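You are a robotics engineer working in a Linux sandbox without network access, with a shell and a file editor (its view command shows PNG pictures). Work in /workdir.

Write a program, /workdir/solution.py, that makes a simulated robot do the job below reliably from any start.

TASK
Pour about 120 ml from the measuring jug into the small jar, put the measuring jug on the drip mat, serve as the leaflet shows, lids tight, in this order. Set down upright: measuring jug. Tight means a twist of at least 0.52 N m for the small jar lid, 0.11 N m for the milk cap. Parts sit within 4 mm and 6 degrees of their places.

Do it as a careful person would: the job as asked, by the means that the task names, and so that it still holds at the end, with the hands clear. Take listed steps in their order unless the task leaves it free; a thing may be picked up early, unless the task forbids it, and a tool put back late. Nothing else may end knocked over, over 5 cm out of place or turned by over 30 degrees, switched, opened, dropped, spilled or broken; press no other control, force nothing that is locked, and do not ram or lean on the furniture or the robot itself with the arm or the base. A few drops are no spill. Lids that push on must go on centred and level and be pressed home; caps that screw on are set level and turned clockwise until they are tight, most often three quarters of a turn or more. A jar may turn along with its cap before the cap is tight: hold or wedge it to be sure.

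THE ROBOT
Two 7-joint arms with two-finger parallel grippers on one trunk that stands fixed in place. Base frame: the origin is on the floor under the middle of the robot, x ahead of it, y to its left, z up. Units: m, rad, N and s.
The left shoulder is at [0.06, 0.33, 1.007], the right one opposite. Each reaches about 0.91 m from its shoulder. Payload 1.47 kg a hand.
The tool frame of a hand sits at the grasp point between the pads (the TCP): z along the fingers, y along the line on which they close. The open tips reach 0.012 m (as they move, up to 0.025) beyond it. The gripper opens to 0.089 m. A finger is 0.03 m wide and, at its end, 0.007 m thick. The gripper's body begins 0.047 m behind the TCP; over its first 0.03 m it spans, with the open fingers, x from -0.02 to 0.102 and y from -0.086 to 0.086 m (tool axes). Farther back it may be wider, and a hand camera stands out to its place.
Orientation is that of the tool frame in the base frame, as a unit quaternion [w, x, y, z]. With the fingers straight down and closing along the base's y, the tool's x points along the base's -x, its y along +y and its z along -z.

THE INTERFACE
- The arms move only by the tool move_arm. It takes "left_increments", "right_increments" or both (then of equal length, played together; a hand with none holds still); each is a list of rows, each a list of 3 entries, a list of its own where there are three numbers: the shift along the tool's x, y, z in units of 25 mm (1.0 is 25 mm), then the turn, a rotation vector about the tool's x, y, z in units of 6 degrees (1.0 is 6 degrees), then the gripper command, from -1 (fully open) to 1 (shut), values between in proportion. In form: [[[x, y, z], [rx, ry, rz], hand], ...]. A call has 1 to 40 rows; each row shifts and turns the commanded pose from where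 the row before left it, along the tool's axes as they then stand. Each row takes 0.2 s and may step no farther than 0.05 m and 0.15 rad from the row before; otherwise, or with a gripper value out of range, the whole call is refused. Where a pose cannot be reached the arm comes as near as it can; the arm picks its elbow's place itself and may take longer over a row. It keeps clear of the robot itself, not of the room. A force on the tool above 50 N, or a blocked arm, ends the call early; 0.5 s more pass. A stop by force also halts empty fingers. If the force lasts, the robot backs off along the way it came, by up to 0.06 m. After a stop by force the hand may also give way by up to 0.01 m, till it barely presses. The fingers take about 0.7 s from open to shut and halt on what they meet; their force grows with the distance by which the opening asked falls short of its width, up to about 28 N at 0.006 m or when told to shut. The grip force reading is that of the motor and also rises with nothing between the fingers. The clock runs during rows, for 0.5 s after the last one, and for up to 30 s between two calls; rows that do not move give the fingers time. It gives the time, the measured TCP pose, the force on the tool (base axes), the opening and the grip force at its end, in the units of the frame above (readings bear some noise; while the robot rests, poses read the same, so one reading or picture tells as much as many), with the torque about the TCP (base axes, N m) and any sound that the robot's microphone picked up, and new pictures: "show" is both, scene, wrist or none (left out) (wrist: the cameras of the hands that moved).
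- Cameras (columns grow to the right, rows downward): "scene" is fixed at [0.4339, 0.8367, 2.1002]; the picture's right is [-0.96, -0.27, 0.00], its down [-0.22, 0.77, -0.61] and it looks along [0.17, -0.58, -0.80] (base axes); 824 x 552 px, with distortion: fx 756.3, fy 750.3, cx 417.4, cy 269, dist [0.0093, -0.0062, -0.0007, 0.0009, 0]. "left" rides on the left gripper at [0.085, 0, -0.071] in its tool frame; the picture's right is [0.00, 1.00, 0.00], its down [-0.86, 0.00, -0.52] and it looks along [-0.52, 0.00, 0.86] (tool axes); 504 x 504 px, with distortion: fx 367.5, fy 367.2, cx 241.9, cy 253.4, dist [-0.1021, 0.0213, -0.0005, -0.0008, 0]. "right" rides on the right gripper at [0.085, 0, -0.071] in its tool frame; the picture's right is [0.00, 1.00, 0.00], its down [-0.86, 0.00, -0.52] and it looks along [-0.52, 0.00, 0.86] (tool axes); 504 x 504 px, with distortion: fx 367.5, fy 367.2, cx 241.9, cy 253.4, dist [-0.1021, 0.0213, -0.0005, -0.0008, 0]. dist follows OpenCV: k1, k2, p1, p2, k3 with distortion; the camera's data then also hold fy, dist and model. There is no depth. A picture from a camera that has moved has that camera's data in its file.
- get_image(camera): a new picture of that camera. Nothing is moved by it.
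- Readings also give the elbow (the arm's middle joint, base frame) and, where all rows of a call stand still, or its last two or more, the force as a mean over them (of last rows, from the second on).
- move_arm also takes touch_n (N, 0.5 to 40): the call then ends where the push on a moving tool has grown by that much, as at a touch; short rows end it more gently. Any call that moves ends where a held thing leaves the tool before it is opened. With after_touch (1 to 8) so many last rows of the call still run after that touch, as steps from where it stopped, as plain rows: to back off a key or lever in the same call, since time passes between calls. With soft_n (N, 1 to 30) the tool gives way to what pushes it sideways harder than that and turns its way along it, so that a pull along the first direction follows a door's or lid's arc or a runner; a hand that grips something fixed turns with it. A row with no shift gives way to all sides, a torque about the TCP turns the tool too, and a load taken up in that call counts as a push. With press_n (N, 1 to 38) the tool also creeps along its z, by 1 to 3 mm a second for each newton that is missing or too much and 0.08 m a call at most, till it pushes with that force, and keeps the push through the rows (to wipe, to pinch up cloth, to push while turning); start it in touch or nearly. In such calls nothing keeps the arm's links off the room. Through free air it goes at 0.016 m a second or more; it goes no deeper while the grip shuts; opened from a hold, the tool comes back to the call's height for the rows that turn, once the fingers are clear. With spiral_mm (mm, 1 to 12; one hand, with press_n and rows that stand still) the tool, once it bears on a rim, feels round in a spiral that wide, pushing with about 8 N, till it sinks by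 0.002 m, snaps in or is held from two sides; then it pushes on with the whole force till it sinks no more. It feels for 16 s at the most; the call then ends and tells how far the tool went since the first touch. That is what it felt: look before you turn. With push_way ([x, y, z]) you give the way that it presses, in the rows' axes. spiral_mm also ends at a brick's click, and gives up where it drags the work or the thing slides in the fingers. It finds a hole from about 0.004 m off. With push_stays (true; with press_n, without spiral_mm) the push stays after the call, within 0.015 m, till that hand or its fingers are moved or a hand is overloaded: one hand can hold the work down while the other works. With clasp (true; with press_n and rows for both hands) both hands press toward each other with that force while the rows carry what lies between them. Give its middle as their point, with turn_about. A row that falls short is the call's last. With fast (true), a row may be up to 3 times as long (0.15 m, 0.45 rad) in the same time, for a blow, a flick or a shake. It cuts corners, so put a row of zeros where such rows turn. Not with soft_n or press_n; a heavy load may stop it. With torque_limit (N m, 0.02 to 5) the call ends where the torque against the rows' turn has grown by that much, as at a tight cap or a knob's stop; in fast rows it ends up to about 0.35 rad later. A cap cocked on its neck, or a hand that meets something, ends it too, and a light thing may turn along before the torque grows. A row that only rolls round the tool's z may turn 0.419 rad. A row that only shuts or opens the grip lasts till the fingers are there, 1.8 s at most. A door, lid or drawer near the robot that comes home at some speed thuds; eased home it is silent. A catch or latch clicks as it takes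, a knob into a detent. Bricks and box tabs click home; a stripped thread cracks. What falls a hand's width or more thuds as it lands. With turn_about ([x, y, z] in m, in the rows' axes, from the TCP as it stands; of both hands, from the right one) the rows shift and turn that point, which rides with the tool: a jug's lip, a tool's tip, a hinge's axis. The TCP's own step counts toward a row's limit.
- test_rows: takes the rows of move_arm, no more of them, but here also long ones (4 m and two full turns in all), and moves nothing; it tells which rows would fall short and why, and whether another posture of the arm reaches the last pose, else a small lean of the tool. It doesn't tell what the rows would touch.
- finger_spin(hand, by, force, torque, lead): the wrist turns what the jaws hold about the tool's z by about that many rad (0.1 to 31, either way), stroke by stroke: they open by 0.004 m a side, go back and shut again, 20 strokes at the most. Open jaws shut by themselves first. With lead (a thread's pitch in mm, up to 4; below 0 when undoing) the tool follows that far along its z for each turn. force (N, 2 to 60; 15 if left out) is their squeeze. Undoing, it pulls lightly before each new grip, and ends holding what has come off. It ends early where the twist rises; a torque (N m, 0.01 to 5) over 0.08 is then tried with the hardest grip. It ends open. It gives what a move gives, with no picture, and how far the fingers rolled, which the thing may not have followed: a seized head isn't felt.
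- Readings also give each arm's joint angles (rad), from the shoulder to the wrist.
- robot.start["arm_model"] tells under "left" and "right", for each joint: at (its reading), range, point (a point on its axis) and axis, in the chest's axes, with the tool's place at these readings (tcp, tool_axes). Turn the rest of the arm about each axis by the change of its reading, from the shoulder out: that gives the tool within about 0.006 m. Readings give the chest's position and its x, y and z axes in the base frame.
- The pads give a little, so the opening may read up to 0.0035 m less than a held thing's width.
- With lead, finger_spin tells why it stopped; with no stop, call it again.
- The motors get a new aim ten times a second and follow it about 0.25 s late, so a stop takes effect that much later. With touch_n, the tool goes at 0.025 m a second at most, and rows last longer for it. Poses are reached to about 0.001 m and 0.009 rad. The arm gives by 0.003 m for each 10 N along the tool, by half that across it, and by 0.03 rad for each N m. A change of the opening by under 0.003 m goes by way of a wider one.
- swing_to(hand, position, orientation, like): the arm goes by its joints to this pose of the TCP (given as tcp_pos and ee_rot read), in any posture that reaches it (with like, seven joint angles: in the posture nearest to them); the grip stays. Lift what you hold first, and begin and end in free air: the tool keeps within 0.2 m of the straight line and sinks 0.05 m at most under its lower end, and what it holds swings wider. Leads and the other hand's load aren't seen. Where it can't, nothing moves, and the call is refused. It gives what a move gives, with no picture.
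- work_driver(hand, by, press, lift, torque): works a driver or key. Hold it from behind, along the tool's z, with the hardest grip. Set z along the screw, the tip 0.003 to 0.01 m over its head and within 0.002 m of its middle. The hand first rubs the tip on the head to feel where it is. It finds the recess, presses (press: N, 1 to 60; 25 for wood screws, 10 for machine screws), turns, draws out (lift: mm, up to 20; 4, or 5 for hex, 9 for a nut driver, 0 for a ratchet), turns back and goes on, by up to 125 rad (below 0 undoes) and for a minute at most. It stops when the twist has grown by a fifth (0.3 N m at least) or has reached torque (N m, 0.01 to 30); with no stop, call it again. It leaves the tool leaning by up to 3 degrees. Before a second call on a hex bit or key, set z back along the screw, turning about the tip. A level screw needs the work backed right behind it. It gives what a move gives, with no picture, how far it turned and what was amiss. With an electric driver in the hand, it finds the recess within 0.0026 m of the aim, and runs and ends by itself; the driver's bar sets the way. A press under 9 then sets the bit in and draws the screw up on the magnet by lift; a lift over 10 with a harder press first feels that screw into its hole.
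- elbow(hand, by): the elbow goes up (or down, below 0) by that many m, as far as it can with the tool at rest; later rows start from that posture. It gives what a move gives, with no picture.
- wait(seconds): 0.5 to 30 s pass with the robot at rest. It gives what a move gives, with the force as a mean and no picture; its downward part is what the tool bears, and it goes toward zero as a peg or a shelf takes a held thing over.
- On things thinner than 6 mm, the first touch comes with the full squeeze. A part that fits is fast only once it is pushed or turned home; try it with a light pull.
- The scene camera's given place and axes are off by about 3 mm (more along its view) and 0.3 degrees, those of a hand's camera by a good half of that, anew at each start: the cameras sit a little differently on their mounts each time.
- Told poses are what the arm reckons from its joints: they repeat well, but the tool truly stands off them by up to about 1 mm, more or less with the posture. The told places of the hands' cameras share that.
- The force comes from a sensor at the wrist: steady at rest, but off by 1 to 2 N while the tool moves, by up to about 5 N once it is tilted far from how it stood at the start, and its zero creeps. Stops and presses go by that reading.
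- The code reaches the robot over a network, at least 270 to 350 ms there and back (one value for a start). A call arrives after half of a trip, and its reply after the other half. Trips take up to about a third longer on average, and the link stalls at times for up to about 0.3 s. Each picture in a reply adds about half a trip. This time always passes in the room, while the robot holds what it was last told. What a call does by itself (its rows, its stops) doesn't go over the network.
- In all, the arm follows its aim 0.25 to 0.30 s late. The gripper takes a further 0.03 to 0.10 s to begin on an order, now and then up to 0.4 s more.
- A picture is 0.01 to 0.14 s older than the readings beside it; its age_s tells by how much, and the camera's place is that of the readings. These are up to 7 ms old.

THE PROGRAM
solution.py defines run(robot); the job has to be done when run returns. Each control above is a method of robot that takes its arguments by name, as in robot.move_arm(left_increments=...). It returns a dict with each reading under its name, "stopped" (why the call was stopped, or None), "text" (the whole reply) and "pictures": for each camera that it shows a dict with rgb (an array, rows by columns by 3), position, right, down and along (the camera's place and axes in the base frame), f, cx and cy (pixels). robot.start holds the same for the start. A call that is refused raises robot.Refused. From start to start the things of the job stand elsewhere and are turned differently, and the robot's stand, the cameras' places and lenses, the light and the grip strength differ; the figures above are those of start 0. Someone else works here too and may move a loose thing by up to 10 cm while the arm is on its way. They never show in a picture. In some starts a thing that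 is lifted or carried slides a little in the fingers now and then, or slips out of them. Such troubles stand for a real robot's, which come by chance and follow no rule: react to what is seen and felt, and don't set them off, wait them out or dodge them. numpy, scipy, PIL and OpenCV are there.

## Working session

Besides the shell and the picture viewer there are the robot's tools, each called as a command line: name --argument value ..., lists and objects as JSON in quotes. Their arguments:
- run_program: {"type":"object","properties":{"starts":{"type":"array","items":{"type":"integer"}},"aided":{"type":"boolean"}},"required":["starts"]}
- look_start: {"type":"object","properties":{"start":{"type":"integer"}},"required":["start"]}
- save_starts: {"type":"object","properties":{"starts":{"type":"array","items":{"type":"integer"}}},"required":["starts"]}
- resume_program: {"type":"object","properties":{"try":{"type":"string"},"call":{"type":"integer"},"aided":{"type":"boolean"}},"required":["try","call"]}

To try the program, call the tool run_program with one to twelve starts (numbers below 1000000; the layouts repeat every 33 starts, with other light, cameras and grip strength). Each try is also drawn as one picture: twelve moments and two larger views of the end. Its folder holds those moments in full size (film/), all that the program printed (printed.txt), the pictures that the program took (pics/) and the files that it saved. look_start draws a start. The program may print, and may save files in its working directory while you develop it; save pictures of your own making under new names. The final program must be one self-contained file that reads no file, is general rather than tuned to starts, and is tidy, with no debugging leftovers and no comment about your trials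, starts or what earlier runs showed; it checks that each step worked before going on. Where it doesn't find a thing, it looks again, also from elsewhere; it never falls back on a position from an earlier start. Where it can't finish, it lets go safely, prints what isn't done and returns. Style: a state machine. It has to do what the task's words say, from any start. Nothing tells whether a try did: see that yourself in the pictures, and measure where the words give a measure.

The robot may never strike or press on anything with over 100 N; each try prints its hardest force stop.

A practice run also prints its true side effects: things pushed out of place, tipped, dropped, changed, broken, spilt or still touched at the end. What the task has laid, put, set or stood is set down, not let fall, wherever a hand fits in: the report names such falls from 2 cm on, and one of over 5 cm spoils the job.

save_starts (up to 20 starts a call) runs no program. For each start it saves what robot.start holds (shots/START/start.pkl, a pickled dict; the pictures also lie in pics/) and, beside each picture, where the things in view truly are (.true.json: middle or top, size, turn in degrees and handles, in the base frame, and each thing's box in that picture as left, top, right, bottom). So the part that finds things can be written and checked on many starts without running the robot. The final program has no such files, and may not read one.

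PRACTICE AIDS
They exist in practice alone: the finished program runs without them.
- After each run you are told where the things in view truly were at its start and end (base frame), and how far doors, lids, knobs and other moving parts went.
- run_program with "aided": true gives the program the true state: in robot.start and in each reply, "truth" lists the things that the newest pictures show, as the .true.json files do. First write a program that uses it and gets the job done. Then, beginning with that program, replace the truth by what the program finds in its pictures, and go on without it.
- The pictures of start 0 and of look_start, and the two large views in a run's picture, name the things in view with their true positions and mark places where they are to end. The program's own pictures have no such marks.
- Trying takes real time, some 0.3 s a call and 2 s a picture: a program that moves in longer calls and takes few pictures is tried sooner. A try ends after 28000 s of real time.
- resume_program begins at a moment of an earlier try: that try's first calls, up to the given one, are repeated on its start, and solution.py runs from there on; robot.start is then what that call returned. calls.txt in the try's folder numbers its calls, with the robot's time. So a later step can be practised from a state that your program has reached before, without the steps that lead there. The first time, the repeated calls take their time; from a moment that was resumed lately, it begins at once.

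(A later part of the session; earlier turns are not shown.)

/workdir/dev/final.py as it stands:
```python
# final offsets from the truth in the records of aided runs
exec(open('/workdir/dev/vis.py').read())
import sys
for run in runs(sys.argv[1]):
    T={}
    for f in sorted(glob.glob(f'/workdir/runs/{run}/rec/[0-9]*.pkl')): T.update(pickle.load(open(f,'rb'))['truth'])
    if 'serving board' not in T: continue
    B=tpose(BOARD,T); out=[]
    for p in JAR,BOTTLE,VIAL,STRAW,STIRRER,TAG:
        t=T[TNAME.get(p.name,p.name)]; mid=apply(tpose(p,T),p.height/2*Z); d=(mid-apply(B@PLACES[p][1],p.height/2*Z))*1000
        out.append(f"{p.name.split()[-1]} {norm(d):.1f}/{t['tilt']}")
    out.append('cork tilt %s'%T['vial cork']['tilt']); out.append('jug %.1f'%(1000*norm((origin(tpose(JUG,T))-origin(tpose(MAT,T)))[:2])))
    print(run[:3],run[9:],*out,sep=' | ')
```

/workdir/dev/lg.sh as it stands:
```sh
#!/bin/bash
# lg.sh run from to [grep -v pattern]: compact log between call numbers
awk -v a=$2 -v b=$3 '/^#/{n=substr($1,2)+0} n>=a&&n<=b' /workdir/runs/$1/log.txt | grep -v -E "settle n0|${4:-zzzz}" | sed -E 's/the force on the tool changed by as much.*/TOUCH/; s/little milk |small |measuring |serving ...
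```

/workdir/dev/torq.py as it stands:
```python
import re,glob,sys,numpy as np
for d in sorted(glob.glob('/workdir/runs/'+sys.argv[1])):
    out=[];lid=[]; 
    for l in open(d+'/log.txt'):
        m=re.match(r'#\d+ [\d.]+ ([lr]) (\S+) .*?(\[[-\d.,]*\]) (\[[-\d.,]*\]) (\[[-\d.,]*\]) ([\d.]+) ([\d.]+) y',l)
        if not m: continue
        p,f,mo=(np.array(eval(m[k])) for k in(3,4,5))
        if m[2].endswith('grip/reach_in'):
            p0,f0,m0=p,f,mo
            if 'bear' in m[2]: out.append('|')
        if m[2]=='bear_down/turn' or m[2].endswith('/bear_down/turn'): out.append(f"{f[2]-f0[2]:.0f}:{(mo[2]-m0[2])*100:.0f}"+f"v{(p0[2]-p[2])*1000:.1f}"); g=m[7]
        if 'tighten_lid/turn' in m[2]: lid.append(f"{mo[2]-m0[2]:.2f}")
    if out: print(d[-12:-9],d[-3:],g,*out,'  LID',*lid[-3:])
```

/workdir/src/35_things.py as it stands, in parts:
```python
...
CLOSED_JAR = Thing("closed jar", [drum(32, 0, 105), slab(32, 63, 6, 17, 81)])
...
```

run_program --starts '[198,201,206,212,215,219,222,226,210,224,227,230]' --aided true

```text
start 198: the program ran to its end; ended at 1281 s after 653 calls; force stops 0; side effects: none; picture: runs/022_start198/film.png
truly, at the start (base frame, m): measuring jug middle [0.904, 0.159, 0.961], turned 118.0 degrees; small jar middle [0.503, -0.255, 0.951], turned 87.0 degrees; drip mat middle [0.656, -0.28, 0.903], turned 95.0 degrees; little milk bottle middle [0.564, 0.381, 0.937], turned -133.0 degrees; syrup vial middle [0.508, 0.215, 0.931], turned 93.0 degrees; steel straw middle [0.589, -0.051, 0.988], turned -89.0 degrees; wooden stirrer middle [0.589, -0.091, 0.983], turned -89.0 degrees; order tag middle [0.587, 0.031, 0.931], turned -89.0 degrees; small jar lid middle [0.502, -0.271, 0.998], turned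 87.0 degrees; milk cap middle [0.49, -0.008, 0.907], turned 10.0 degrees; vial cork middle [0.651, 0.375, 0.91], turned -94.0 degrees; pump collar middle [0.51, -0.15, 0.909], turned -84.0 degrees; garnish holder middle [0.586, 0.113, 0.915], turned -89.0 degrees
truly, at the end (base frame, m): measuring jug middle [0.641, -0.266, 0.965], turned 141.0 degrees; small jar middle [0.715, 0.183, 0.965], turned 91.0 degrees; drip mat middle [0.656, -0.28, 0.903], turned 95.0 degrees; little milk bottle middle [0.732, 0.074, 0.949], turned -3.0 degrees; syrup vial middle [0.736, 0.012, 0.943], turned 78.0 degrees; steel straw middle [0.749, -0.044, 0.984], turned -47.0 degrees; wooden stirrer middle [0.694, -0.044, 0.979], turned -73.0 degrees; order tag middle [0.587, 0.031, 0.931], turned -89.0 degrees; small jar lid middle [0.715, 0.167, 1.012], turned -161.0 degrees; milk cap middle [0.732, 0.074, 0.982], turned -55.0 degrees; vial cork middle [0.736, 0.012, 0.975], turned -139.0 degrees
truly, parts that move: blender speed dial turns from 0 (shut) to 120 (open) degrees: 0 at the start, 0 to 0 on the way, 0 at the end; pulse key slides from 0 (shut) to 2 (open) mm: -0 at the start, -0 to -0 on the way, -0 at the end; frothing disc turns from 0 (shut) to 360 (open) degrees: 0 at the start, 0 to 0 on the way, 0 at the end; waffle heat dial turns from 0 (shut) to 210 (open) degrees: 0 at the start, 0 to 0 on the way, 0 at the end; waffle iron lid turns from 0 (shut) to 86 (open) degrees: -0 at the start, -0 to -0 on the way, -0 at the end; top counter unit drawer slides from 0 (shut) to 475 (open) mm: 0 at the start, 0 to 0 on the way, 0 at the end; second counter unit drawer slides from 0 (shut) to 475 (open) mm: 0 at the start, 0 to 0 on the way, 0 at the end; right counter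 cupboard door turns from 0 (shut) to 108 (open) degrees: 0 at the start, 0 to 0 on the way, 0 at the end
[#109 pic19] take_jug: the measuring jug has swung in the fingers
[#579 pic87] seat_tag: no hand can get at the order tag
[#579 pic87] seat_tag: no hand can get at the order tag
[#579 pic87] seat_tag: no hand can get at the order tag
[#601 pic93] seat_tag: no hand can get at the order tag
[#601 pic93] seat_tag: no hand can get at the order tag
[#601 pic93] seat_tag: no hand can get at the order tag
[#626 pic99] seat_tag: no hand can get at the order tag
[#626 pic99] seat_tag: no hand can get at the order tag
[#626 pic99] seat_tag: no hand can get at the order tag
[#652 pic105] seat_tag: no hand can get at the order tag
[#653 pic105] Not done: order tag

start 201: the program ran to its end; ended at 1243 s after 627 calls; force stops 0; side effects: none; picture: runs/022_start201/film.png
truly, at the start (base frame, m): measuring jug middle [0.912, 0.162, 0.961], turned 59.0 degrees; small jar middle [0.619, -0.337, 0.951], turned -88.0 degrees; drip mat middle [0.644, -0.13, 0.903], turned 169.0 degrees; little milk bottle middle [0.485, 0.264, 0.937], turned 141.0 degrees; syrup vial middle [0.642, 0.285, 0.931], turned -157.0 degrees; steel straw middle [0.58, 0.056, 0.988], turned -90.0 degrees; wooden stirrer middle [0.58, 0.016, 0.983], turned -90.0 degrees; order tag middle [0.58, 0.138, 0.931], turned -90.0 degrees; small jar lid middle [0.618, -0.321, 0.998], turned -88.0 degrees; milk cap middle [0.656, 0.41, 0.907], turned -143.0 degrees; vial cork middle [0.463, 0.11, 0.91], turned -97.0 degrees; pump collar middle [0.51, -0.05, 0.909], turned -84.0 degrees
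truly, at the end (base frame, m): measuring jug middle [0.625, -0.126, 0.965], turned 170.0 degrees; small jar middle [0.716, 0.286, 0.965], turned 90.0 degrees; drip mat middle [0.644, -0.13, 0.903], turned 169.0 degrees; little milk bottle middle [0.732, 0.176, 0.949], turned -51.0 degrees; syrup vial middle [0.737, 0.115, 0.943], turned -157.0 degrees; steel straw middle [0.75, 0.057, 0.984], turned -29.0 degrees; wooden stirrer middle [0.696, 0.058, 0.979], turned -90.0 degrees; order tag middle [0.676, 0.14, 0.937], turned -90.0 degrees; small jar lid middle [0.716, 0.271, 1.012], turned -85.0 degrees; milk cap middle [0.732, 0.176, 0.982], turned -176.0 degrees; vial cork middle [0.737, 0.115, 0.975], turned -159.0 degrees
truly, parts that move: blender speed dial turns from 0 (shut) to 120 (open) degrees: 0 at the start, 0 to 0 on the way, 0 at the end; pulse key slides from 0 (shut) to 2 (open) mm: -0 at the start, -0 to -0 on the way, -0 at the end; frothing disc turns from 0 (shut) to 360 (open) degrees: 0 at the start, 0 to 0 on the way, 0 at the end; waffle heat dial turns from 0 (shut) to 210 (open) degrees: 0 at the start, 0 to 0 on the way, 0 at the end; waffle iron lid turns from 0 (shut) to 86 (open) degrees: -0 at the start, -0 to -0 on the way, -0 at the end; top counter unit drawer slides from 0 (shut) to 475 (open) mm: 0 at the start, 0 to 0 on the way, 0 at the end; drive coupling turns from 0 (shut) to 360 (open) degrees: 0 at the start, 0 to 0 on the way, 0 at the end; blender hood turns from 0 (shut) to 98 (open) degrees: -0 at the start, -0 to -0 on the way, -0 at the end
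[#514 pic83] fit_cork: the cork is in doubt: the fingers shut to 0 mm
[#627 pic104] The order is served.

start 206: the program ran to its end; ended at 1293 s after 479 calls; force stops 0; side effects: none; picture: runs/022_start206/film.png
truly, at the start (base frame, m): measuring jug middle [0.894, 0.26, 0.961], turned 124.0 degrees; small jar middle [0.53, -0.273, 0.951], turned -51.0 degrees; drip mat middle [0.69, -0.045, 0.903], turned -90.0 degrees; little milk bottle middle [0.571, 0.231, 0.945], turned -106.0 degrees; syrup vial middle [0.586, 0.444, 0.939], turned -114.0 degrees; steel straw middle [0.576, 0.074, 0.988], turned -90.0 degrees; wooden stirrer middle [0.576, 0.034, 0.983], turned -90.0 degrees; order tag middle [0.577, 0.156, 0.931], turned -90.0 degrees; small jar lid middle [0.52, -0.26, 0.998], turned -51.0 degrees; milk cap middle [0.487, 0.36, 0.907], turned -85.0 degrees; vial cork middle [0.675, 0.452, 0.91], turned -174.0 degrees; garnish holder middle [0.578, 0.238, 0.915], turned -90.0 degrees
truly, at the end (base frame, m): measuring jug middle [0.894, 0.26, 0.961], turned 124.0 degrees; small jar middle [0.566, -0.13, 0.925], turned -151.0 degrees; drip mat middle [0.69, -0.045, 0.903], turned -90.0 degrees; little milk bottle middle [0.571, 0.231, 0.945], turned -106.0 degrees; syrup vial middle [0.586, 0.444, 0.939], turned -114.0 degrees; steel straw middle [0.576, 0.074, 0.988], turned -90.0 degrees; wooden stirrer middle [0.576, 0.034, 0.983], turned -90.0 degrees; order tag middle [0.577, 0.156, 0.931], turned -90.0 degrees; small jar lid middle [0.601, -0.164, 0.932], turned -151.0 degrees; milk cap middle [0.487, 0.36, 0.907], turned -85.0 degrees; vial cork middle [0.675, 0.452, 0.91], turned -174.0 degrees
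truly, parts that move: blender speed dial turns from 0 (shut) to 120 (open) degrees: 0 at the start, 0 to 0 on the way, 0 at the end; pulse key slides from 0 (shut) to 2 (open) mm: -0 at the start, -0 to -0 on the way, -0 at the end; frothing disc turns from 0 (shut) to 360 (open) degrees: 0 at the start, 0 to 0 on the way, 0 at the end; waffle heat dial turns from 0 (shut) to 210 (open) degrees: 0 at the start, 0 to 0 on the way, 0 at the end; waffle iron lid turns from 0 (shut) to 86 (open) degrees: -0 at the start, -0 to -0 on the way, -0 at the end; top counter unit drawer slides from 0 (shut) to 475 (open) mm: 0 at the start, 0 to 0 on the way, 0 at the end
[#41 pic12] stage_jar: the right arm was stopped on its way: stopped (right hand): the held thing left the tool; the commanded pose is now the measured one
[#87 pic24] stage_jar: the closed jar is in doubt: it was not found
[#136 pic36] stage_jar: the closed jar is in doubt: it was not found
[#178 pic48] stage_jar: the closed jar is in doubt: it was not found
[#231 pic60] stage_jar: the closed jar is in doubt: it was not found
[#286 pic72] stage_jar: the closed jar is in doubt: it was not found
[#332 pic84] stage_jar: the closed jar is in doubt: it was not found
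[#384 pic96] stage_jar: the closed jar is in doubt: it was not found
[#431 pic108] stage_jar: the closed jar is in doubt: it was not found
[#478 pic120] stage_jar: the closed jar is in doubt: it was not found
[#479 pic120] Not done: pouring, jug on the mat, small jar, jar lid, milk bottle, milk cap, syrup vial, cork, straw, stirrer, order tag

start 212: the program ran to its end; ended at 1344 s after 723 calls; force stops 0; side effects: none; picture: runs/022_start212/film.png
truly, at the start (base frame, m): measuring jug middle [0.913, 0.172, 0.961], turned 74.0 degrees; small jar middle [0.566, -0.253, 0.951], turned 114.0 degrees; drip mat middle [0.69, -0.045, 0.903], turned -90.0 degrees; little milk bottle middle [0.621, 0.524, 0.937], turned 23.0 degrees; syrup vial middle [0.512, 0.173, 0.914], turned -90.0 degrees; steel straw middle [0.58, 0.056, 0.988], turned -90.0 degrees; wooden stirrer middle [0.58, 0.016, 0.983], turned -90.0 degrees; order tag middle [0.58, 0.138, 0.931], turned -90.0 degrees; small jar lid middle [0.572, -0.267, 0.998], turned 114.0 degrees; milk cap middle [0.497, 0.246, 0.907], turned 21.0 degrees; vial cork middle [0.5, 0.399, 0.91], turned -81.0 degrees; pump collar middle [0.51, -0.05, 0.909], turned -84.0 degrees; garnish holder middle [0.58, 0.22, 0.915], turned -90.0 degrees
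truly, at the end (base frame, m): measuring jug middle [0.673, -0.05, 0.965], turned -164.0 degrees; small jar middle [0.717, 0.287, 0.965], turned 90.0 degrees; drip mat middle [0.69, -0.045, 0.903], turned -90.0 degrees; little milk bottle middle [0.732, 0.175, 0.949], turned -97.0 degrees; syrup vial middle [0.737, 0.113, 0.943], turned -158.0 degrees; steel straw middle [0.751, 0.058, 0.984], turned -36.0 degrees; wooden stirrer middle [0.696, 0.057, 0.979], turned -77.0 degrees; order tag middle [0.677, 0.139, 0.937], turned -89.0 degrees; small jar lid middle [0.717, 0.271, 1.012], turned -15.0 degrees; milk cap middle [0.732, 0.175, 0.982], turned 67.0 degrees; vial cork middle [0.737, 0.113, 0.975], turned -51.0 degrees
truly, parts that move: blender speed dial turns from 0 (shut) to 120 (open) degrees: 0 at the start, 0 to 0 on the way, 0 at the end; pulse key slides from 0 (shut) to 2 (open) mm: -0 at the start, -0 to -0 on the way, -0 at the end; frothing disc turns from 0 (shut) to 360 (open) degrees: 0 at the start, 0 to 0 on the way, 0 at the end; waffle heat dial turns from 0 (shut) to 210 (open) degrees: 0 at the start, 0 to 0 on the way, 0 at the end; waffle iron lid turns from 0 (shut) to 86 (open) degrees: -0 at the start, -0 to -0 on the way, -0 at the end; top counter unit drawer slides from 0 (shut) to 475 (open) mm: 0 at the start, 0 to 0 on the way, 0 at the end; second counter unit drawer slides from 0 (shut) to 475 (open) mm: 0 at the start, 0 to 0 on the way, 0 at the end; right counter cupboard door turns from 0 (shut) to 108 (open) degrees: 0 at the start, 0 to 0 on the way, 0 at the end
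[#47 pic14] stage_jar: the right hand was stopped: stopped in row 5 (right hand): the held thing left the tool; the commanded pose is now the measured one
[#145 pic27] pour: the measuring jug has swung in the fingers
[#641 pic98] seat_tag: the order tag did not go into its place
[#652 pic101] seat_tag: the order tag has swung in the fingers
[#723 pic113] The order is served.

start 215: the program ran to its end; ended at 984 s after 520 calls; force stops 0; side effects: none; picture: runs/022_start215/film.png
truly, at the start (base frame, m): measuring jug middle [0.747, 0.256, 0.961], turned -81.0 degrees; small jar middle [0.483, -0.204, 0.951], turned -49.0 degrees; drip mat middle [0.54, 0.105, 0.903], turned -90.0 degrees; little milk bottle middle [0.483, 0.642, 0.937], turned 54.0 degrees; syrup vial middle [0.309, 0.402, 0.931], turned -17.0 degrees; steel straw middle [0.428, 0.205, 0.988], turned -90.0 degrees; wooden stirrer middle [0.429, 0.165, 0.983], turned -90.0 degrees; order tag middle [0.428, 0.287, 0.931], turned -90.0 degrees; small jar lid middle [0.473, -0.192, 0.998], turned -49.0 degrees; milk cap middle [0.398, 0.473, 0.915], turned -108.0 degrees; vial cork middle [0.325, 0.35, 0.91], turned -78.0 degrees; pump collar middle [0.36, 0.1, 0.909], turned -84.0 degrees; garnish holder middle [0.427, 0.369, 0.915], turned -90.0 degrees; waffle heat dial middle [0.582, -0.019, 0.964], turned to 0.0 degrees (shut 0.0, open 210.0); serving board middle [0.565, 0.33, 0.913], turned -90.0 degrees
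truly, at the end (base frame, m): measuring jug middle [0.529, 0.094, 0.965], turned -135.0 degrees; small jar middle [0.568, 0.436, 0.965], turned 89.0 degrees; drip mat middle [0.54, 0.105, 0.903], turned -90.0 degrees; little milk bottle middle [0.582, 0.325, 0.949], turned -55.0 degrees; syrup vial middle [0.586, 0.263, 0.943], turned -77.0 degrees; steel straw middle [0.601, 0.208, 0.984], turned -57.0 degrees; wooden stirrer middle [0.546, 0.208, 0.979], turned -63.0 degrees; order tag middle [0.526, 0.29, 0.937], turned -90.0 degrees; small jar lid middle [0.567, 0.42, 1.012], turned -72.0 degrees; milk cap middle [0.582, 0.325, 0.982], turned 9.0 degrees; vial cork middle [0.586, 0.263, 0.975], turned -48.0 degrees
truly, parts that move: waffle heat dial turns from 0 (shut) to 210 (open) degrees: 0 at the start, 0 to 0 on the way, 0 at the end; blender speed dial turns from 0 (shut) to 120 (open) degrees: 0 at the start, 0 to 0 on the way, 0 at the end; frothing disc turns from 0 (shut) to 360 (open) degrees: 0 at the start, 0 to 0 on the way, 0 at the end; pulse key slides from 0 (shut) to 2 (open) mm: -0 at the start, -0 to -0 on the way, -0 at the end; waffle iron lid turns from 0 (shut) to 86 (open) degrees: -0 at the start, -0 to -0 on the way, -0 at the end; top counter unit drawer slides from 0 (shut) to 475 (open) mm: 0 at the start, 0 to 0 on the way, 0 at the end; second counter unit drawer slides from 0 (shut) to 475 (open) mm: 0 at the start, 0 to 0 on the way, 0 at the end; blender hood turns from 0 (shut) to 98 (open) degrees: -0 at the start, -0 to -0 on the way, -0 at the end
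[#520 pic89] The order is served.

start 219: the program ran to its end; ended at 1029 s after 547 calls; force stops 0; side effects: none; picture: runs/022_start219/film.png
truly, at the start (base frame, m): measuring jug middle [0.884, 0.096, 0.961], turned -73.0 degrees; small jar middle [0.526, -0.278, 0.951], turned -138.0 degrees; drip mat middle [0.596, -0.054, 0.903], turned 108.0 degrees; little milk bottle middle [0.423, 0.415, 0.937], turned 76.0 degrees; syrup vial middle [0.527, 0.271, 0.939], turned -77.0 degrees; steel straw middle [0.508, 0.101, 0.988], turned -90.0 degrees; wooden stirrer middle [0.508, 0.061, 0.983], turned -90.0 degrees; order tag middle [0.508, 0.183, 0.931], turned -90.0 degrees; small jar lid middle [0.538, -0.268, 0.998], turned -138.0 degrees; milk cap middle [0.527, 0.546, 0.907], turned -176.0 degrees; vial cork middle [0.408, 0.18, 0.91], turned -82.0 degrees; garnish holder middle [0.508, 0.265, 0.915], turned -90.0 degrees; pump collar middle [0.46, 0.0, 0.909], turned -84.0 degrees
truly, at the end (base frame, m): measuring jug middle [0.599, -0.04, 0.965], turned 79.0 degrees; small jar middle [0.666, 0.336, 0.965], turned 90.0 degrees; drip mat middle [0.596, -0.054, 0.903], turned 108.0 degrees; little milk bottle middle [0.682, 0.225, 0.949], turned -70.0 degrees; syrup vial middle [0.685, 0.164, 0.943], turned -94.0 degrees; steel straw middle [0.699, 0.107, 0.984], turned -60.0 degrees; wooden stirrer middle [0.646, 0.108, 0.979], turned -60.0 degrees; order tag middle [0.625, 0.19, 0.937], turned -90.0 degrees; small jar lid middle [0.666, 0.32, 1.012], turned -115.0 degrees; milk cap middle [0.682, 0.225, 0.982], turned -142.0 degrees; vial cork middle [0.685, 0.164, 0.975], turned -79.0 degrees
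truly, parts that move: blender speed dial turns from 0 (shut) to 120 (open) degrees: 0 at the start, 0 to 0 on the way, 0 at the end; frothing disc turns from 0 (shut) to 360 (open) degrees: 0 at the start, 0 to 0 on the way, 0 at the end; drive coupling turns from 0 (shut) to 360 (open) degrees: 0 at the start, 0 to 0 on the way, 0 at the end; waffle heat dial turns from 0 (shut) to 210 (open) degrees: 0 at the start, 0 to 0 on the way, 0 at the end; waffle iron lid turns from 0 (shut) to 86 (open) degrees: -0 at the start, -0 to -0 on the way, -0 at the end; top counter unit drawer slides from 0 (shut) to 475 (open) mm: 0 at the start, 0 to 0 on the way, 0 at the end; second counter unit drawer slides from 0 (shut) to 475 (open) mm: 0 at the start, 0 to 0 on the way, 0 at the end; blender hood turns from 0 (shut) to 98 (open) degrees: -0 at the start, -0 to -0 on the way, -0 at the end
[#435 pic72] fit_cork: the cork is in doubt: the fingers shut to 0 mm
[#547 pic93] The order is served.

start 222: the program ran to its end; ended at 1162 s after 621 calls; force stops 0; side effects: none; picture: runs/022_start222/film.png
truly, at the start (base frame, m): measuring jug middle [0.845, 0.1, 0.961], turned 40.0 degrees; small jar middle [0.543, -0.307, 0.951], turned 135.0 degrees; drip mat middle [0.625, -0.101, 0.903], turned -90.0 degrees; little milk bottle middle [0.511, 0.2, 0.945], turned -11.0 degrees; syrup vial middle [0.4, 0.017, 0.931], turned -88.0 degrees; steel straw middle [0.503, 0.041, 0.988], turned -93.0 degrees; wooden stirrer middle [0.501, 0.001, 0.983], turned -93.0 degrees; order tag middle [0.507, 0.123, 0.931], turned -93.0 degrees; small jar lid middle [0.554, -0.319, 0.998], turned 135.0 degrees; milk cap middle [0.623, 0.355, 0.907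], turned -11.0 degrees; vial cork middle [0.571, 0.054, 0.91], turned 169.0 degrees; pump collar middle [0.46, -0.1, 0.909], turned -84.0 degrees; garnish holder middle [0.51, 0.205, 0.915], turned -93.0 degrees
truly, at the end (base frame, m): measuring jug middle [0.62, -0.084, 0.965], turned 105.0 degrees; small jar middle [0.665, 0.235, 0.965], turned 89.0 degrees; drip mat middle [0.625, -0.101, 0.903], turned -90.0 degrees; little milk bottle middle [0.681, 0.124, 0.949], turned -84.0 degrees; syrup vial middle [0.686, 0.063, 0.943], turned -71.0 degrees; steel straw middle [0.699, 0.007, 0.984], turned -60.0 degrees; wooden stirrer middle [0.645, 0.007, 0.979], turned -59.0 degrees; order tag middle [0.625, 0.09, 0.937], turned -90.0 degrees; small jar lid middle [0.665, 0.22, 1.012], turned -100.0 degrees; milk cap middle [0.681, 0.124, 0.982], turned 80.0 degrees; vial cork middle [0.686, 0.063, 0.976], turned -146.0 degrees
truly, parts that move: blender speed dial turns from 0 (shut) to 120 (open) degrees: 0 at the start, 0 to 0 on the way, 0 at the end; pulse key slides from 0 (shut) to 2 (open) mm: -0 at the start, -0 to -0 on the way, -0 at the end; frothing disc turns from 0 (shut) to 360 (open) degrees: 0 at the start, 0 to 0 on the way, 0 at the end; drive coupling turns from 0 (shut) to 360 (open) degrees: 0 at the start, 0 to 0 on the way, 0 at the end; waffle heat dial turns from 0 (shut) to 210 (open) degrees: 0 at the start, 0 to 0 on the way, 0 at the end; waffle iron lid turns from 0 (shut) to 86 (open) degrees: -0 at the start, -0 to -0 on the way, -0 at the end; top counter unit drawer slides from 0 (shut) to 475 (open) mm: 0 at the start, 0 to 0 on the way, 0 at the end; second counter unit drawer slides from 0 (shut) to 475 (open) mm: 0 at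 the start, 0 to 0 on the way, 0 at the end
[#466 pic75] fit_cap: the milk cap took only 0.12 N m
[#621 pic100] The order is served.

start 226: the program ran to its end; ended at 1146 s after 613 calls; force stops 0; side effects: none; picture: runs/022_start226/film.png
truly, at the start (base frame, m): measuring jug middle [0.866, -0.005, 0.961], turned 30.0 degrees; small jar middle [0.483, -0.196, 0.951], turned -159.0 degrees; drip mat middle [0.68, -0.094, 0.903], turned -89.0 degrees; little milk bottle middle [0.467, 0.382, 0.92], turned -93.0 degrees; syrup vial middle [0.631, 0.135, 0.931], turned 90.0 degrees; steel straw middle [0.568, 0.003, 0.988], turned -89.0 degrees; wooden stirrer middle [0.568, -0.037, 0.983], turned -89.0 degrees; order tag middle [0.567, 0.085, 0.931], turned -89.0 degrees; small jar lid middle [0.497, -0.191, 0.998], turned -159.0 degrees; milk cap middle [0.623, 0.439, 0.907], turned -69.0 degrees; vial cork middle [0.582, 0.26, 0.918], turned -76.0 degrees; garnish holder middle [0.566, 0.167, 0.915], turned -89.0 degrees; pump collar middle [0.51, -0.1, 0.909], turned -84.0 degrees
truly, at the end (base frame, m): measuring jug middle [0.66, -0.1, 0.965], turned -164.0 degrees; small jar middle [0.715, 0.235, 0.965], turned 90.0 degrees; drip mat middle [0.68, -0.094, 0.903], turned -89.0 degrees; little milk bottle middle [0.732, 0.124, 0.949], turned -91.0 degrees; syrup vial middle [0.736, 0.063, 0.943], turned 31.0 degrees; steel straw middle [0.75, 0.007, 0.984], turned -26.0 degrees; wooden stirrer middle [0.695, 0.007, 0.979], turned -75.0 degrees; order tag middle [0.675, 0.09, 0.937], turned -90.0 degrees; small jar lid middle [0.715, 0.22, 1.012], turned -17.0 degrees; milk cap middle [0.732, 0.124, 0.982], turned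 -82.0 degrees; vial cork middle [0.736, 0.063, 0.975], turned -1.0 degrees
truly, parts that move: blender speed dial turns from 0 (shut) to 120 (open) degrees: 0 at the start, 0 to 0 on the way, 0 at the end; pulse key slides from 0 (shut) to 2 (open) mm: -0 at the start, -0 to -0 on the way, -0 at the end; frothing disc turns from 0 (shut) to 360 (open) degrees: 0 at the start, 0 to 0 on the way, 0 at the end; drive coupling turns from 0 (shut) to 360 (open) degrees: 0 at the start, 0 to 0 on the way, 0 at the end; waffle heat dial turns from 0 (shut) to 210 (open) degrees: 0 at the start, 0 to 0 on the way, 0 at the end; waffle iron lid turns from 0 (shut) to 86 (open) degrees: -0 at the start, -0 to -0 on the way, -0 at the end; top counter unit drawer slides from 0 (shut) to 475 (open) mm: 0 at the start, 0 to 0 on the way, 0 at the end; right counter cupboard door turns from 0 (shut) to 108 (open) degrees: 0 at the start, 0 to 0 on the way, 0 at the end
[#613 pic98] The order is served.

start 210: the program ran to its end; ended at 1037 s after 569 calls; force stops 0; side effects: none; picture: runs/022_start210/film.png
truly, at the start (base frame, m): measuring jug middle [0.846, 0.107, 0.961], turned 92.0 degrees; small jar middle [0.511, -0.333, 0.951], turned 170.0 degrees; drip mat middle [0.563, -0.194, 0.903], turned 89.0 degrees; little milk bottle middle [0.499, 0.171, 0.945], turned 68.0 degrees; syrup vial middle [0.407, 0.05, 0.931], turned -24.0 degrees; steel straw middle [0.492, -0.047, 0.988], turned -91.0 degrees; wooden stirrer middle [0.491, -0.087, 0.983], turned -91.0 degrees; order tag middle [0.494, 0.035, 0.931], turned -91.0 degrees; small jar lid middle [0.527, -0.336, 0.998], turned 170.0 degrees; milk cap middle [0.408, -0.09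, 0.907], turned 73.0 degrees; vial cork middle [0.487, 0.384, 0.91], turned 34.0 degrees; garnish holder middle [0.496, 0.117, 0.915], turned -91.0 degrees; pump collar middle [0.41, -0.15, 0.909], turned -84.0 degrees
truly, at the end (base frame, m): measuring jug middle [0.551, -0.183, 0.965], turned 135.0 degrees; small jar middle [0.616, 0.184, 0.965], turned 88.0 degrees; drip mat middle [0.563, -0.194, 0.903], turned 89.0 degrees; little milk bottle middle [0.632, 0.074, 0.949], turned -75.0 degrees; syrup vial middle [0.636, 0.013, 0.943], turned -21.0 degrees; steel straw middle [0.648, -0.042, 0.984], turned -118.0 degrees; wooden stirrer middle [0.595, -0.042, 0.979], turned -90.0 degrees; order tag middle [0.575, 0.04, 0.937], turned -90.0 degrees; small jar lid middle [0.615, 0.168, 1.012], turned -146.0 degrees; milk cap middle [0.632, 0.074, 0.982], turned 122.0 degrees; vial cork middle [0.636, 0.013, 0.975], turned -11.0 degrees; jar lid middle [0.593, 0.643, 1.026], turned 144.0 degrees
truly, parts that move: blender speed dial turns from 0 (shut) to 120 (open) degrees: 0 at the start, 0 to 0 on the way, 0 at the end; pulse key slides from 0 (shut) to 2 (open) mm: -0 at the start, -0 to -0 on the way, -0 at the end; frothing disc turns from 0 (shut) to 360 (open) degrees: 0 at the start, 0 to 0 on the way, 0 at the end; waffle heat dial turns from 0 (shut) to 210 (open) degrees: 0 at the start, 0 to 0 on the way, 0 at the end; waffle iron lid turns from 0 (shut) to 86 (open) degrees: -0 at the start, -0 to -0 on the way, -0 at the end; second counter unit drawer slides from 0 (shut) to 475 (open) mm: 0 at the start, 0 to 0 on the way, 0 at the end; top counter unit drawer slides from 0 (shut) to 475 (open) mm: 0 at the start, 0 to 0 on the way, 0 at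 the end; drive coupling turns from 0 (shut) to 360 (open) degrees: 0 at the start, 0 to 0 on the way, 0 at the end
[#32 pic10] stage_jar: the right hand was stopped: stopped in row 5 (right hand): the held thing left the tool; the commanded pose is now the measured one
[#569 pic89] The order is served.

start 224: the program ran to its end; ended at 1172 s after 600 calls; force stops 0; side effects: none; picture: runs/022_start224/film.png
truly, at the start (base frame, m): measuring jug middle [0.819, 0.018, 0.961], turned -168.0 degrees; small jar middle [0.427, -0.386, 0.951], turned -180.0 degrees; drip mat middle [0.59, -0.245, 0.903], turned -90.0 degrees; little milk bottle middle [0.415, 0.098, 0.937], turned -74.0 degrees; syrup vial middle [0.523, 0.303, 0.931], turned 109.0 degrees; steel straw middle [0.48, -0.144, 0.988], turned -90.0 degrees; wooden stirrer middle [0.48, -0.184, 0.983], turned -90.0 degrees; order tag middle [0.48, -0.062, 0.931], turned -90.0 degrees; small jar lid middle [0.442, -0.386, 0.998], turned -180.0 degrees; milk cap middle [0.543, 0.223, 0.907], turned -45.0 degrees; vial cork middle [0.382, -0.141, 0.91], turned 84.0 degrees; garnish holder middle [0.48, 0.02, 0.915], turned -90.0 degrees; pump collar middle [0.41, -0.25, 0.909], turned -84.0 degrees; serving board middle [0.615, -0.02, 0.913], turned -90.0 degrees; blender speed dial middle [0.75, 0.321, 1.066], turned to 0.0 degrees (shut 0.0, open 120.0)
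truly, at the end (base frame, m): measuring jug middle [0.584, -0.226, 0.965], turned 104.0 degrees; small jar middle [0.616, 0.087, 0.965], turned 91.0 degrees; drip mat middle [0.59, -0.245, 0.903], turned -90.0 degrees; little milk bottle middle [0.631, -0.025, 0.949], turned -170.0 degrees; syrup vial middle [0.635, -0.085, 0.943], turned 64.0 degrees; steel straw middle [0.649, -0.142, 0.984], turned -116.0 degrees; wooden stirrer middle [0.595, -0.142, 0.979], turned -89.0 degrees; order tag middle [0.575, -0.06, 0.937], turned -90.0 degrees; small jar lid middle [0.616, 0.071, 1.012], turned 171.0 degrees; milk cap middle [0.631, -0.025, 0.982], turned 52.0 degrees; vial cork middle [0.635, -0.085, 0.975], turned 67.0 degrees; jar lid middle [0.585, 0.524, 1.026], turned 94.0 degrees
truly, parts that move: blender speed dial turns from 0 (shut) to 120 (open) degrees: 0 at the start, 0 to 0 on the way, 0 at the end; waffle heat dial turns from 0 (shut) to 210 (open) degrees: 0 at the start, 0 to 0 on the way, 0 at the end; waffle iron lid turns from 0 (shut) to 86 (open) degrees: -0 at the start, -0 to -0 on the way, -0 at the end; top counter unit drawer slides from 0 (shut) to 475 (open) mm: 0 at the start, 0 to 0 on the way, 0 at the end; frothing disc turns from 0 (shut) to 360 (open) degrees: 0 at the start, 0 to 0 on the way, 0 at the end; drive coupling turns from 0 (shut) to 360 (open) degrees: 0 at the start, 0 to 0 on the way, 0 at the end; blender hood turns from 0 (shut) to 98 (open) degrees: -0 at the start, -0 to -0 on the way, -0 at the end; second counter unit drawer slides from 0 (shut) to 475 (open) mm: 0 at the start, 0 to 0 on the way, 0 at the end
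[#600 pic99] The order is served.

start 227: the program ran to its end; ended at 1033 s after 547 calls; force stops 0; side effects: none; picture: runs/022_start227/film.png
truly, at the start (base frame, m): measuring jug middle [0.836, 0.029, 0.961], turned -150.0 degrees; small jar middle [0.533, -0.338, 0.951], turned 123.0 degrees; drip mat middle [0.64, -0.195, 0.903], turned -90.0 degrees; little milk bottle middle [0.439, 0.228, 0.937], turned -148.0 degrees; syrup vial middle [0.457, -0.038, 0.931], turned 54.0 degrees; steel straw middle [0.53, -0.094, 0.988], turned -90.0 degrees; wooden stirrer middle [0.53, -0.134, 0.983], turned -90.0 degrees; order tag middle [0.53, -0.012, 0.931], turned -90.0 degrees; small jar lid middle [0.542, -0.351, 0.998], turned 123.0 degrees; milk cap middle [0.555, 0.273, 0.915], turned 81.0 degrees; vial cork middle [0.575, 0.042, 0.91], turned 47.0 degrees; pump collar middle [0.46, -0.2, 0.909], turned -84.0 degrees; garnish holder middle [0.53, 0.07, 0.915], turned -90.0 degrees
truly, at the end (base frame, m): measuring jug middle [0.623, -0.199, 0.965], turned -165.0 degrees; small jar middle [0.666, 0.136, 0.965], turned 88.0 degrees; drip mat middle [0.64, -0.195, 0.903], turned -90.0 degrees; little milk bottle middle [0.682, 0.025, 0.949], turned 116.0 degrees; syrup vial middle [0.686, -0.036, 0.943], turned 84.0 degrees; steel straw middle [0.699, -0.093, 0.984], turned -153.0 degrees; wooden stirrer middle [0.645, -0.092, 0.979], turned -96.0 degrees; order tag middle [0.626, -0.011, 0.937], turned -90.0 degrees; small jar lid middle [0.665, 0.12, 1.012], turned -88.0 degrees; milk cap middle [0.682, 0.025, 0.982], turned -69.0 degrees; vial cork middle [0.686, -0.036, 0.975], turned -43.0 degrees
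truly, parts that move: blender speed dial turns from 0 (shut) to 120 (open) degrees: 0 at the start, 0 to 0 on the way, 0 at the end; pulse key slides from 0 (shut) to 2 (open) mm: -0 at the start, -0 to -0 on the way, -0 at the end; frothing disc turns from 0 (shut) to 360 (open) degrees: 0 at the start, 0 to 0 on the way, 0 at the end; waffle heat dial turns from 0 (shut) to 210 (open) degrees: 0 at the start, 0 to 0 on the way, 0 at the end; waffle iron lid turns from 0 (shut) to 86 (open) degrees: -0 at the start, -0 to -0 on the way, -0 at the end; second counter unit drawer slides from 0 (shut) to 475 (open) mm: 0 at the start, 0 to 0 on the way, 0 at the end; top counter unit drawer slides from 0 (shut) to 475 (open) mm: 0 at the start, 0 to 0 on the way, 0 at the end; drive coupling turns from 0 (shut) to 360 (open) degrees: 0 at the start, 0 to 0 on the way, 0 at the end
[#294 pic54] seat_bottle: the milk bottle is in doubt: it is not seen in its place
[#547 pic91] The order is served.

start 230: the program ran to its end; ended at 945 s after 506 calls; force stops 0; side effects: none; picture: runs/022_start230/film.png
truly, at the start (base frame, m): measuring jug middle [0.793, 0.3, 0.961], turned -68.0 degrees; small jar middle [0.513, -0.269, 0.951], turned -144.0 degrees; drip mat middle [0.59, -0.045, 0.903], turned -90.0 degrees; little milk bottle middle [0.397, 0.162, 0.937], turned -128.0 degrees; syrup vial middle [0.436, 0.487, 0.931], turned 48.0 degrees; steel straw middle [0.485, 0.005, 0.988], turned -90.0 degrees; wooden stirrer middle [0.485, -0.035, 0.983], turned -90.0 degrees; order tag middle [0.485, 0.087, 0.931], turned -90.0 degrees; small jar lid middle [0.526, -0.259, 0.998], turned -144.0 degrees; milk cap middle [0.507, 0.473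, 0.907], turned 95.0 degrees; vial cork middle [0.377, 0.263, 0.91], turned -159.0 degrees; pump collar middle [0.41, -0.05, 0.909], turned -84.0 degrees; garnish holder middle [0.485, 0.169, 0.915], turned -90.0 degrees; serving board middle [0.615, 0.18, 0.913], turned -90.0 degrees; waffle heat dial middle [0.632, -0.169, 0.964], turned to 0.0 degrees (shut 0.0, open 210.0)
truly, at the end (base frame, m): measuring jug middle [0.585, -0.06, 0.965], turned -106.0 degrees; small jar middle [0.615, 0.284, 0.965], turned 88.0 degrees; drip mat middle [0.59, -0.045, 0.903], turned -90.0 degrees; little milk bottle middle [0.631, 0.174, 0.949], turned 83.0 degrees; syrup vial middle [0.636, 0.114, 0.943], turned -12.0 degrees; steel straw middle [0.648, 0.058, 0.984], turned -48.0 degrees; wooden stirrer middle [0.596, 0.058, 0.979], turned -74.0 degrees; order tag middle [0.576, 0.14, 0.937], turned -90.0 degrees; small jar lid middle [0.615, 0.268, 1.012], turned 0.0 degrees; milk cap middle [0.631, 0.174, 0.982], turned 65.0 degrees; vial cork middle [0.636, 0.114, 0.975], turned -175.0 degrees
truly, parts that move: waffle heat dial turns from 0 (shut) to 210 (open) degrees: 0 at the start, 0 to 0 on the way, 0 at the end; blender speed dial turns from 0 (shut) to 120 (open) degrees: 0 at the start, 0 to 0 on the way, 0 at the end; frothing disc turns from 0 (shut) to 360 (open) degrees: 0 at the start, 0 to 0 on the way, 0 at the end; drive coupling turns from 0 (shut) to 360 (open) degrees: 0 at the start, 0 to 0 on the way, 0 at the end; waffle iron lid turns from 0 (shut) to 86 (open) degrees: -0 at the start, -0 to -0 on the way, -0 at the end; top counter unit drawer slides from 0 (shut) to 475 (open) mm: 0 at the start, 0 to 0 on the way, 0 at the end; right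 counter cupboard door turns from 0 (shut) to 108 (open) degrees: 0 at the start, 0 to 0 on the way, 0 at the end; pulse key slides from 0 (shut) to 2 (open) mm: -0 at the start, -0 to -0 on the way, -0 at the end
[#506 pic86] The order is served.
```

```bash
cd /workdir
cat tmp/fz_a.txt | tr '\n' ';'; echo; dev/lg.sh 022_start206 30 42 | cut -c1-210; dev/lg.sh 022_start210 27 33 | cut -c1-210;  dev/lg.sh 022_start212 42 48 | cut -c1-210; python dev/final.py '022*'; python dev/torq.py '022*' | cut -c1-330
```

```text
0 1086s cpu39 faults 7 ok;1 1195s cpu82 faults 13 ok;2 989s cpu60 faults 9 ok;3 1066s cpu61 faults 7 ok;4 791s cpu35 faults 3 ok;5 1015s cpu70 faults 11 ok;6 891s cpu49 faults 3 ok;7 919s cpu37 faults 8 ok;8 1092s cpu29 faults 8 BAD;9 910s cpu28 faults 5 ok;10 939s cpu37 faults 5 BAD;11 870s cpu34 faults 5 ok;12 909s cpu31 faults 8 BAD;13 875s cpu33 faults 4 ok;14 1117s cpu40 faults 10 ok;15 1055s cpu41 faults 7 ok;16 993s cpu42 faults 7 ok;17 977s cpu39 faults 13 ok;18 1032s cpu52 faults 8 ok;19 1003s cpu56 faults 7 ok;20 885s cpu45 faults 5 ok;21 1037s cpu43 faults 16 BAD;22 784s cpu31 faults 3 ok;23 862s cpu42 faults 5 ok;24 893s cpu45 faults 4 ok;25 980s cpu56 faults 8 ok;26 934s cpu72 faults 6 ok;27 1128s cpu93 faults 11 ok;28 431s cpu24 faults 2 BAD;29 993s cpu41 faults 7 ok;30 915s cpu99 faults 6 BAD;31 922s cpu44 faults 7 ok;32 758s cpu36 faults 5 ok;33 1145s cpu44 faults 13 BAD;34 1081s cpu68 faults 13 ok;35 932s cpu46 faults 6 ok;36 1060s cpu45 faults 7 ok;37 884s cpu39 faults 7 ok;38 927s cpu53 faults 8 ok;39 1084s cpu82 faults 9 BAD;40 716s cpu32 faults 0 ok;41 902s cpu26 faults 2 BAD;42 848s cpu34 faults 3 ok;43 893s cpu41 faults 8 ok;44 820s cpu42 faults 4 ok;45 857s cpu34 faults 4 ok;46 960s cpu43 faults 9 ok;47 1092s cpu43 faults 9 BAD;48 1011s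 cpu52 faults 8 ok;49 1042s cpu89 faults 8 BAD;50 1022s cpu51 faults 9 ok;51 898s cpu44 faults 5 ok;52 923s cpu44 faults 6 ok;53 901s cpu47 faults 9 ok;54 897s cpu45 faults 7 ok;55 613s cpu55 faults 5 BAD;56 982s cpu41 faults 7 ok;57 1064s cpu68 faults 10 ok;

#30 76.9 r travel/<genexpr>/swing n0 [.4531,-.3726,1.0358] [.7,-3.0,-1.1] [.26,-.04,.27] .0887 .0 y59.6 | P11r | FIND closed jar 2p q0.65 h1 [.521 -.26 .899] err(.8,.4,-1.0) yaw1.0 lean0.2/0 cpu1.1
STATE stage_jar after call 32
#33 85.2 r travel/glide/move n3 [.431,-.4102,1.0472] [.1,-2.8,-1.1] [.27,-.08,.2] .0887 .0 y59.7 
#34 87.9 r travel/<genexpr>/swing n0 [.5205,-.2603,1.0674] [.1,.1,-.1] [-.02,.0,.0] .0887 .0 y129.9 
#35 89.2 r seize/close_on/grip n1 [.5205,-.2603,1.0674] [.0,.1,-.1] [-.01,-.01,.0] .078 .0 y129.9 | P12r | TRACK closed jar l0.72 c0.58 n898 moved[-.1 .4 -.1] err(1.0,.9,-1.1) yaw0.4 lean0.0/0
#37 91.0 r seize/close_on/move n1 [.5206,-.2604,1.0518] [.1,.1,-.1] [-.01,.0,.01] .078 .0 y129.3 
#38 93.7 r seize/close_on/reach_in n9 touch_n=7 [.5214,-.259,1.006] [.1,-.1,.0] [.02,.02,.0] .078 .0 y129.3 
#39 95.5 r close_on/squeeze/grip n1 [.5214,-.2591,1.0065] [-.2,.1,.0] [-.01,-.01,.01] .0639 27.5 y129.3 
#40 97.5 r lift/withdraw/move n5 [.5209,-.259,1.0514] [-.4,.2,-2.3] [-.02,-.04,.01] .0639 28.0 y129.3 
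#41 100.4 r travel/<genexpr>/swing n0 [.4752,.0378,1.0999] [.1,.1,-.2] [-.02,.02,.0] .0 16.6 y75.0 the held thing left the tool; the commanded pose is now the 
!! stage_jar: the right arm was stopped on its way: stopped (right hand): the held thing left the tool; the commanded pose is now the measured one
#42 101.7 r recover/free_hands/grip n1 [.4753,.0375,1.0999] [.1,.1,-.1] [-.01,.01,.0] .0201 .2 y75.0 

#27 68.2 r seize/close_on/grip n1 [.5154,-.3205,1.0654] [.1,.0,-.3] [.0,.0,.0] .078 .1 y125.7 | P10r | TRACK closed jar l0.69 c0.78 n1331 moved[-.8 .3 -.1] err(-.5,.3,-.4) yaw0.3 lean0.0/0
#29 69.8 r seize/close_on/move n1 [.5181,-.3239,1.0513] [.4,-.2,.0] [.06,.05,.0] .078 .0 y125.3 
#30 72.6 r seize/close_on/reach_in n10 touch_n=7 [.5255,-.3332,1.0068] [-.2,.1,.1] [.0,-.02,.01] .078 .1 y125.2 
#31 74.6 r close_on/squeeze/grip n1 [.525,-.3334,1.0075] [.2,-.1,.3] [.01,.04,.01] .064 27.6 y125.3 
#32 76.9 r lift/withdraw/move n5 [.5253,-.3331,1.0525] [.1,-.2,.1] [.04,.01,.01] .0 15.9 y125.4 the held thing left the tool; the commanded pose is now the 
!! stage_jar: the right hand was stopped: stopped in row 5 (right hand): the held thing left the tool; the commanded pose is now the measured one
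#33 78.1 r recover/free_hands/grip n1 [.5253,-.3331,1.0524] [.1,.0,.1] [.0,.01,.0] .0199 .0 y125.4 

#42 104.2 r seize/close_on/grip n1 [.5725,-.2669,1.0675] [-.1,.1,.2] [-.02,-.02,-.01] .0781 .1 y-50.9 | P14r | TRACK closed jar l0.77 c0.70 n905 moved[.6 -.2 -.3] err(.6,.0,-1.2) yaw-.6 lean0.0/0
#44 106.2 r seize/close_on/move n1 [.5725,-.2678,1.0518] [.1,.6,.0] [-.09,.0,.0] .0781 .1 y-52.0 
#45 109.2 r seize/close_on/reach_in n10 touch_n=7 [.573,-.2673,1.0064] [-.1,.4,.2] [-.05,-.01,.0] .0781 .0 y-51.4 
#46 111.2 r close_on/squeeze/grip n1 [.5729,-.2668,1.0068] [-.2,.3,.3] [-.06,-.04,.0] .0632 28.0 y-51.5 
#47 113.9 r lift/withdraw/move n5 [.5733,-.2666,1.0515] [-.1,.3,.3] [-.04,-.02,-.02] .0 22.6 y-51.4 the held thing left the tool; the commanded pose is now the 
!! stage_jar: the right hand was stopped: stopped in row 5 (right hand): the held thing left the tool; the commanded pose is now the measured one
#48 115.2 r recover/free_hands/grip n1 [.5733,-.2667,1.0514] [-.2,.2,.3] [-.02,-.04,-.01] .0201 .1 y-51.4 
022 | 198 | jar 1.9/0 | bottle 0.5/0 | vial 1.3/0 | straw 1.4/0 | stirrer 2.2/1 | tag 89.3/0 | cork tilt 0 | jug 4.7
022 | 201 | jar 0.2/0 | bottle 0.8/0 | vial 1.2/0 | straw 1.0/0 | stirrer 0.0/0 | tag 0.3/0 | cork tilt 0 | jug 3.5
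022 | 206 | jar 416.9/90 | bottle 169.1/0 | vial 361.8/0 | straw 173.8/0 | stirrer 121.5/0 | tag 99.2/0 | cork tilt 0 | jug 361.2
022 | 210 | jar 0.9/0 | bottle 1.4/0 | vial 1.0/0 | straw 1.4/0 | stirrer 1.0/0 | tag 1.0/0 | cork tilt 0 | jug 0.8
022 | 212 | jar 1.6/0 | bottle 0.5/0 | vial 1.6/0 | straw 1.0/0 | stirrer 1.0/0 | tag 1.6/0 | cork tilt 0 | jug 1.7
022 | 215 | jar 1.7/0 | bottle 0.5/0 | vial 1.3/0 | straw 1.0/0 | stirrer 0.0/0 | tag 0.3/0 | cork tilt 0 | jug 0.4
022 | 219 | jar 0.2/0 | bottle 0.5/0 | vial 1.0/0 | straw 1.4/0 | stirrer 0.0/0 | tag 0.7/0 | cork tilt 0 | jug 1.7
022 | 222 | jar 1.5/0 | bottle 1.4/0 | vial 1.3/0 | straw 1.4/0 | stirrer 1.4/0 | tag 0.7/0 | cork tilt 0 | jug 1.8
022 | 224 | jar 1.8/0 | bottle 0.5/0 | vial 0.7/0 | straw 0.0/0 | stirrer 0.0/0 | tag 0.3/0 | cork tilt 0 | jug 4.1
022 | 226 | jar 1.3/0 | bottle 1.4/0 | vial 1.3/0 | straw 1.0/0 | stirrer 1.4/0 | tag 0.7/0 | cork tilt 0 | jug 4.9
022 | 227 | jar 0.6/0 | bottle 0.5/0 | vial 0.3/0 | straw 1.4/0 | stirrer 1.0/0 | tag 1.0/0 | cork tilt 0 | jug 1.6
022 | 230 | jar 1.9/0 | bottle 1.4/0 | vial 1.0/0 | straw 1.0/0 | stirrer 1.0/0 | tag 1.3/0 | cork tilt 0 | jug 0.7
022 198 27.8 | 13:6v1.2 16:12v1.5 17:10v1.7 19:16v1.8 21:13v1.7 20:13v2.2 22:10v2.2 | 13:4v-0.1 16:5v1.3 18:12v1.3 20:10v1.3 20:12v1.7 21:7v1.5 22:13v1.9   LID 0.39 0.65 0.72
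022 201 23.0 | 13:14v-0.1 13:10v0.1 15:13v0.5 14:13v1.1 13:9v3.8 15:10v7.5 | 12:11v0.4 13:12v1.0 12:11v3.2 15:8v3.3 16:17v3.2 18:8v3.4 18:17v4.0   LID 0.68 0.68 0.78
022 210 27.5 | 14:12v1.3 16:11v1.5 18:11v1.5 18:10v1.6 19:12v1.7 20:15v2.0 22:10v2.3 | 15:11v-0.2 16:12v0.3 16:12v2.6 16:4v8.6   LID 0.59 0.65 0.76
022 212 27.8 | 16:10v0.5 17:16v0.5 18:15v0.8 20:14v1.1 21:22v1.2 22:22v1.5 23:20v1.6   LID 0.64 0.70 0.74
022 215 27.9 | 15:13v0.5 16:14v0.8 17:10v3.1 15:8v7.9 | 15:13v0.4 18:20v0.5 18:16v0.5 18:19v0.7 16:12v5.8   LID 0.30 0.63 0.76
022 219 27.7 | 16:10v1.0 17:10v1.1 18:13v1.2 19:19v1.2 20:19v1.3 21:17v1.5 23:18v1.7   LID 0.62 0.70 0.79
022 222 27.5 | 14:14v0.3 15:10v0.5 17:14v0.5 18:10v0.5 19:11v0.6 20:11v0.9 21:13v1.0 | 14:11v0.6 15:5v0.7 17:7v0.7 18:12v0.8 19:10v1.1 20:8v1.5 20:12v2.5 | 16:10v0.5 16:10v0.5 17:8v0.7 18:12v0.9 19:13v1.8 18:2v6.9 | 15:8v0.5 16:8v0.6 17:9v0.8 17:7v3.0 19:12v4.2 20:12v4.4 22:11v4.6 | 15:6v0.9 15:9v2.7 17:10v2.7 19:14v2.7 20:14v2.
022 224 27.4 | 13:-2v1.7 16:13v2.1 18:10v2.2 20:14v2.4 20:17v3.0 22:15v3.4 23:15v3.6   LID 0.59 0.68 0.77
022 226 28.1 | 15:13v0.2 15:14v4.2 16:13v5.0 | 14:6v2.0 16:19v2.6 17:20v2.6 19:21v2.8 21:16v2.6 22:13v3.2 23:29v3.4   LID 0.59 0.69 0.82
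022 227 28.1 | 14:10v1.8 17:19v2.4 18:13v2.4 20:20v2.8 22:14v2.8 23:19v2.9 24:18v2.9   LID 0.42 0.62 0.75
022 230 26.0 | 14:11v0.5 16:14v0.7 17:17v0.9 18:13v1.3 16:5v4.5 | 14:9v0.0 14:7v1.7 17:12v2.7 19:13v2.7 19:12v2.7 21:12v2.8 23:14v3.0   LID -0.04 0.66 0.79
```

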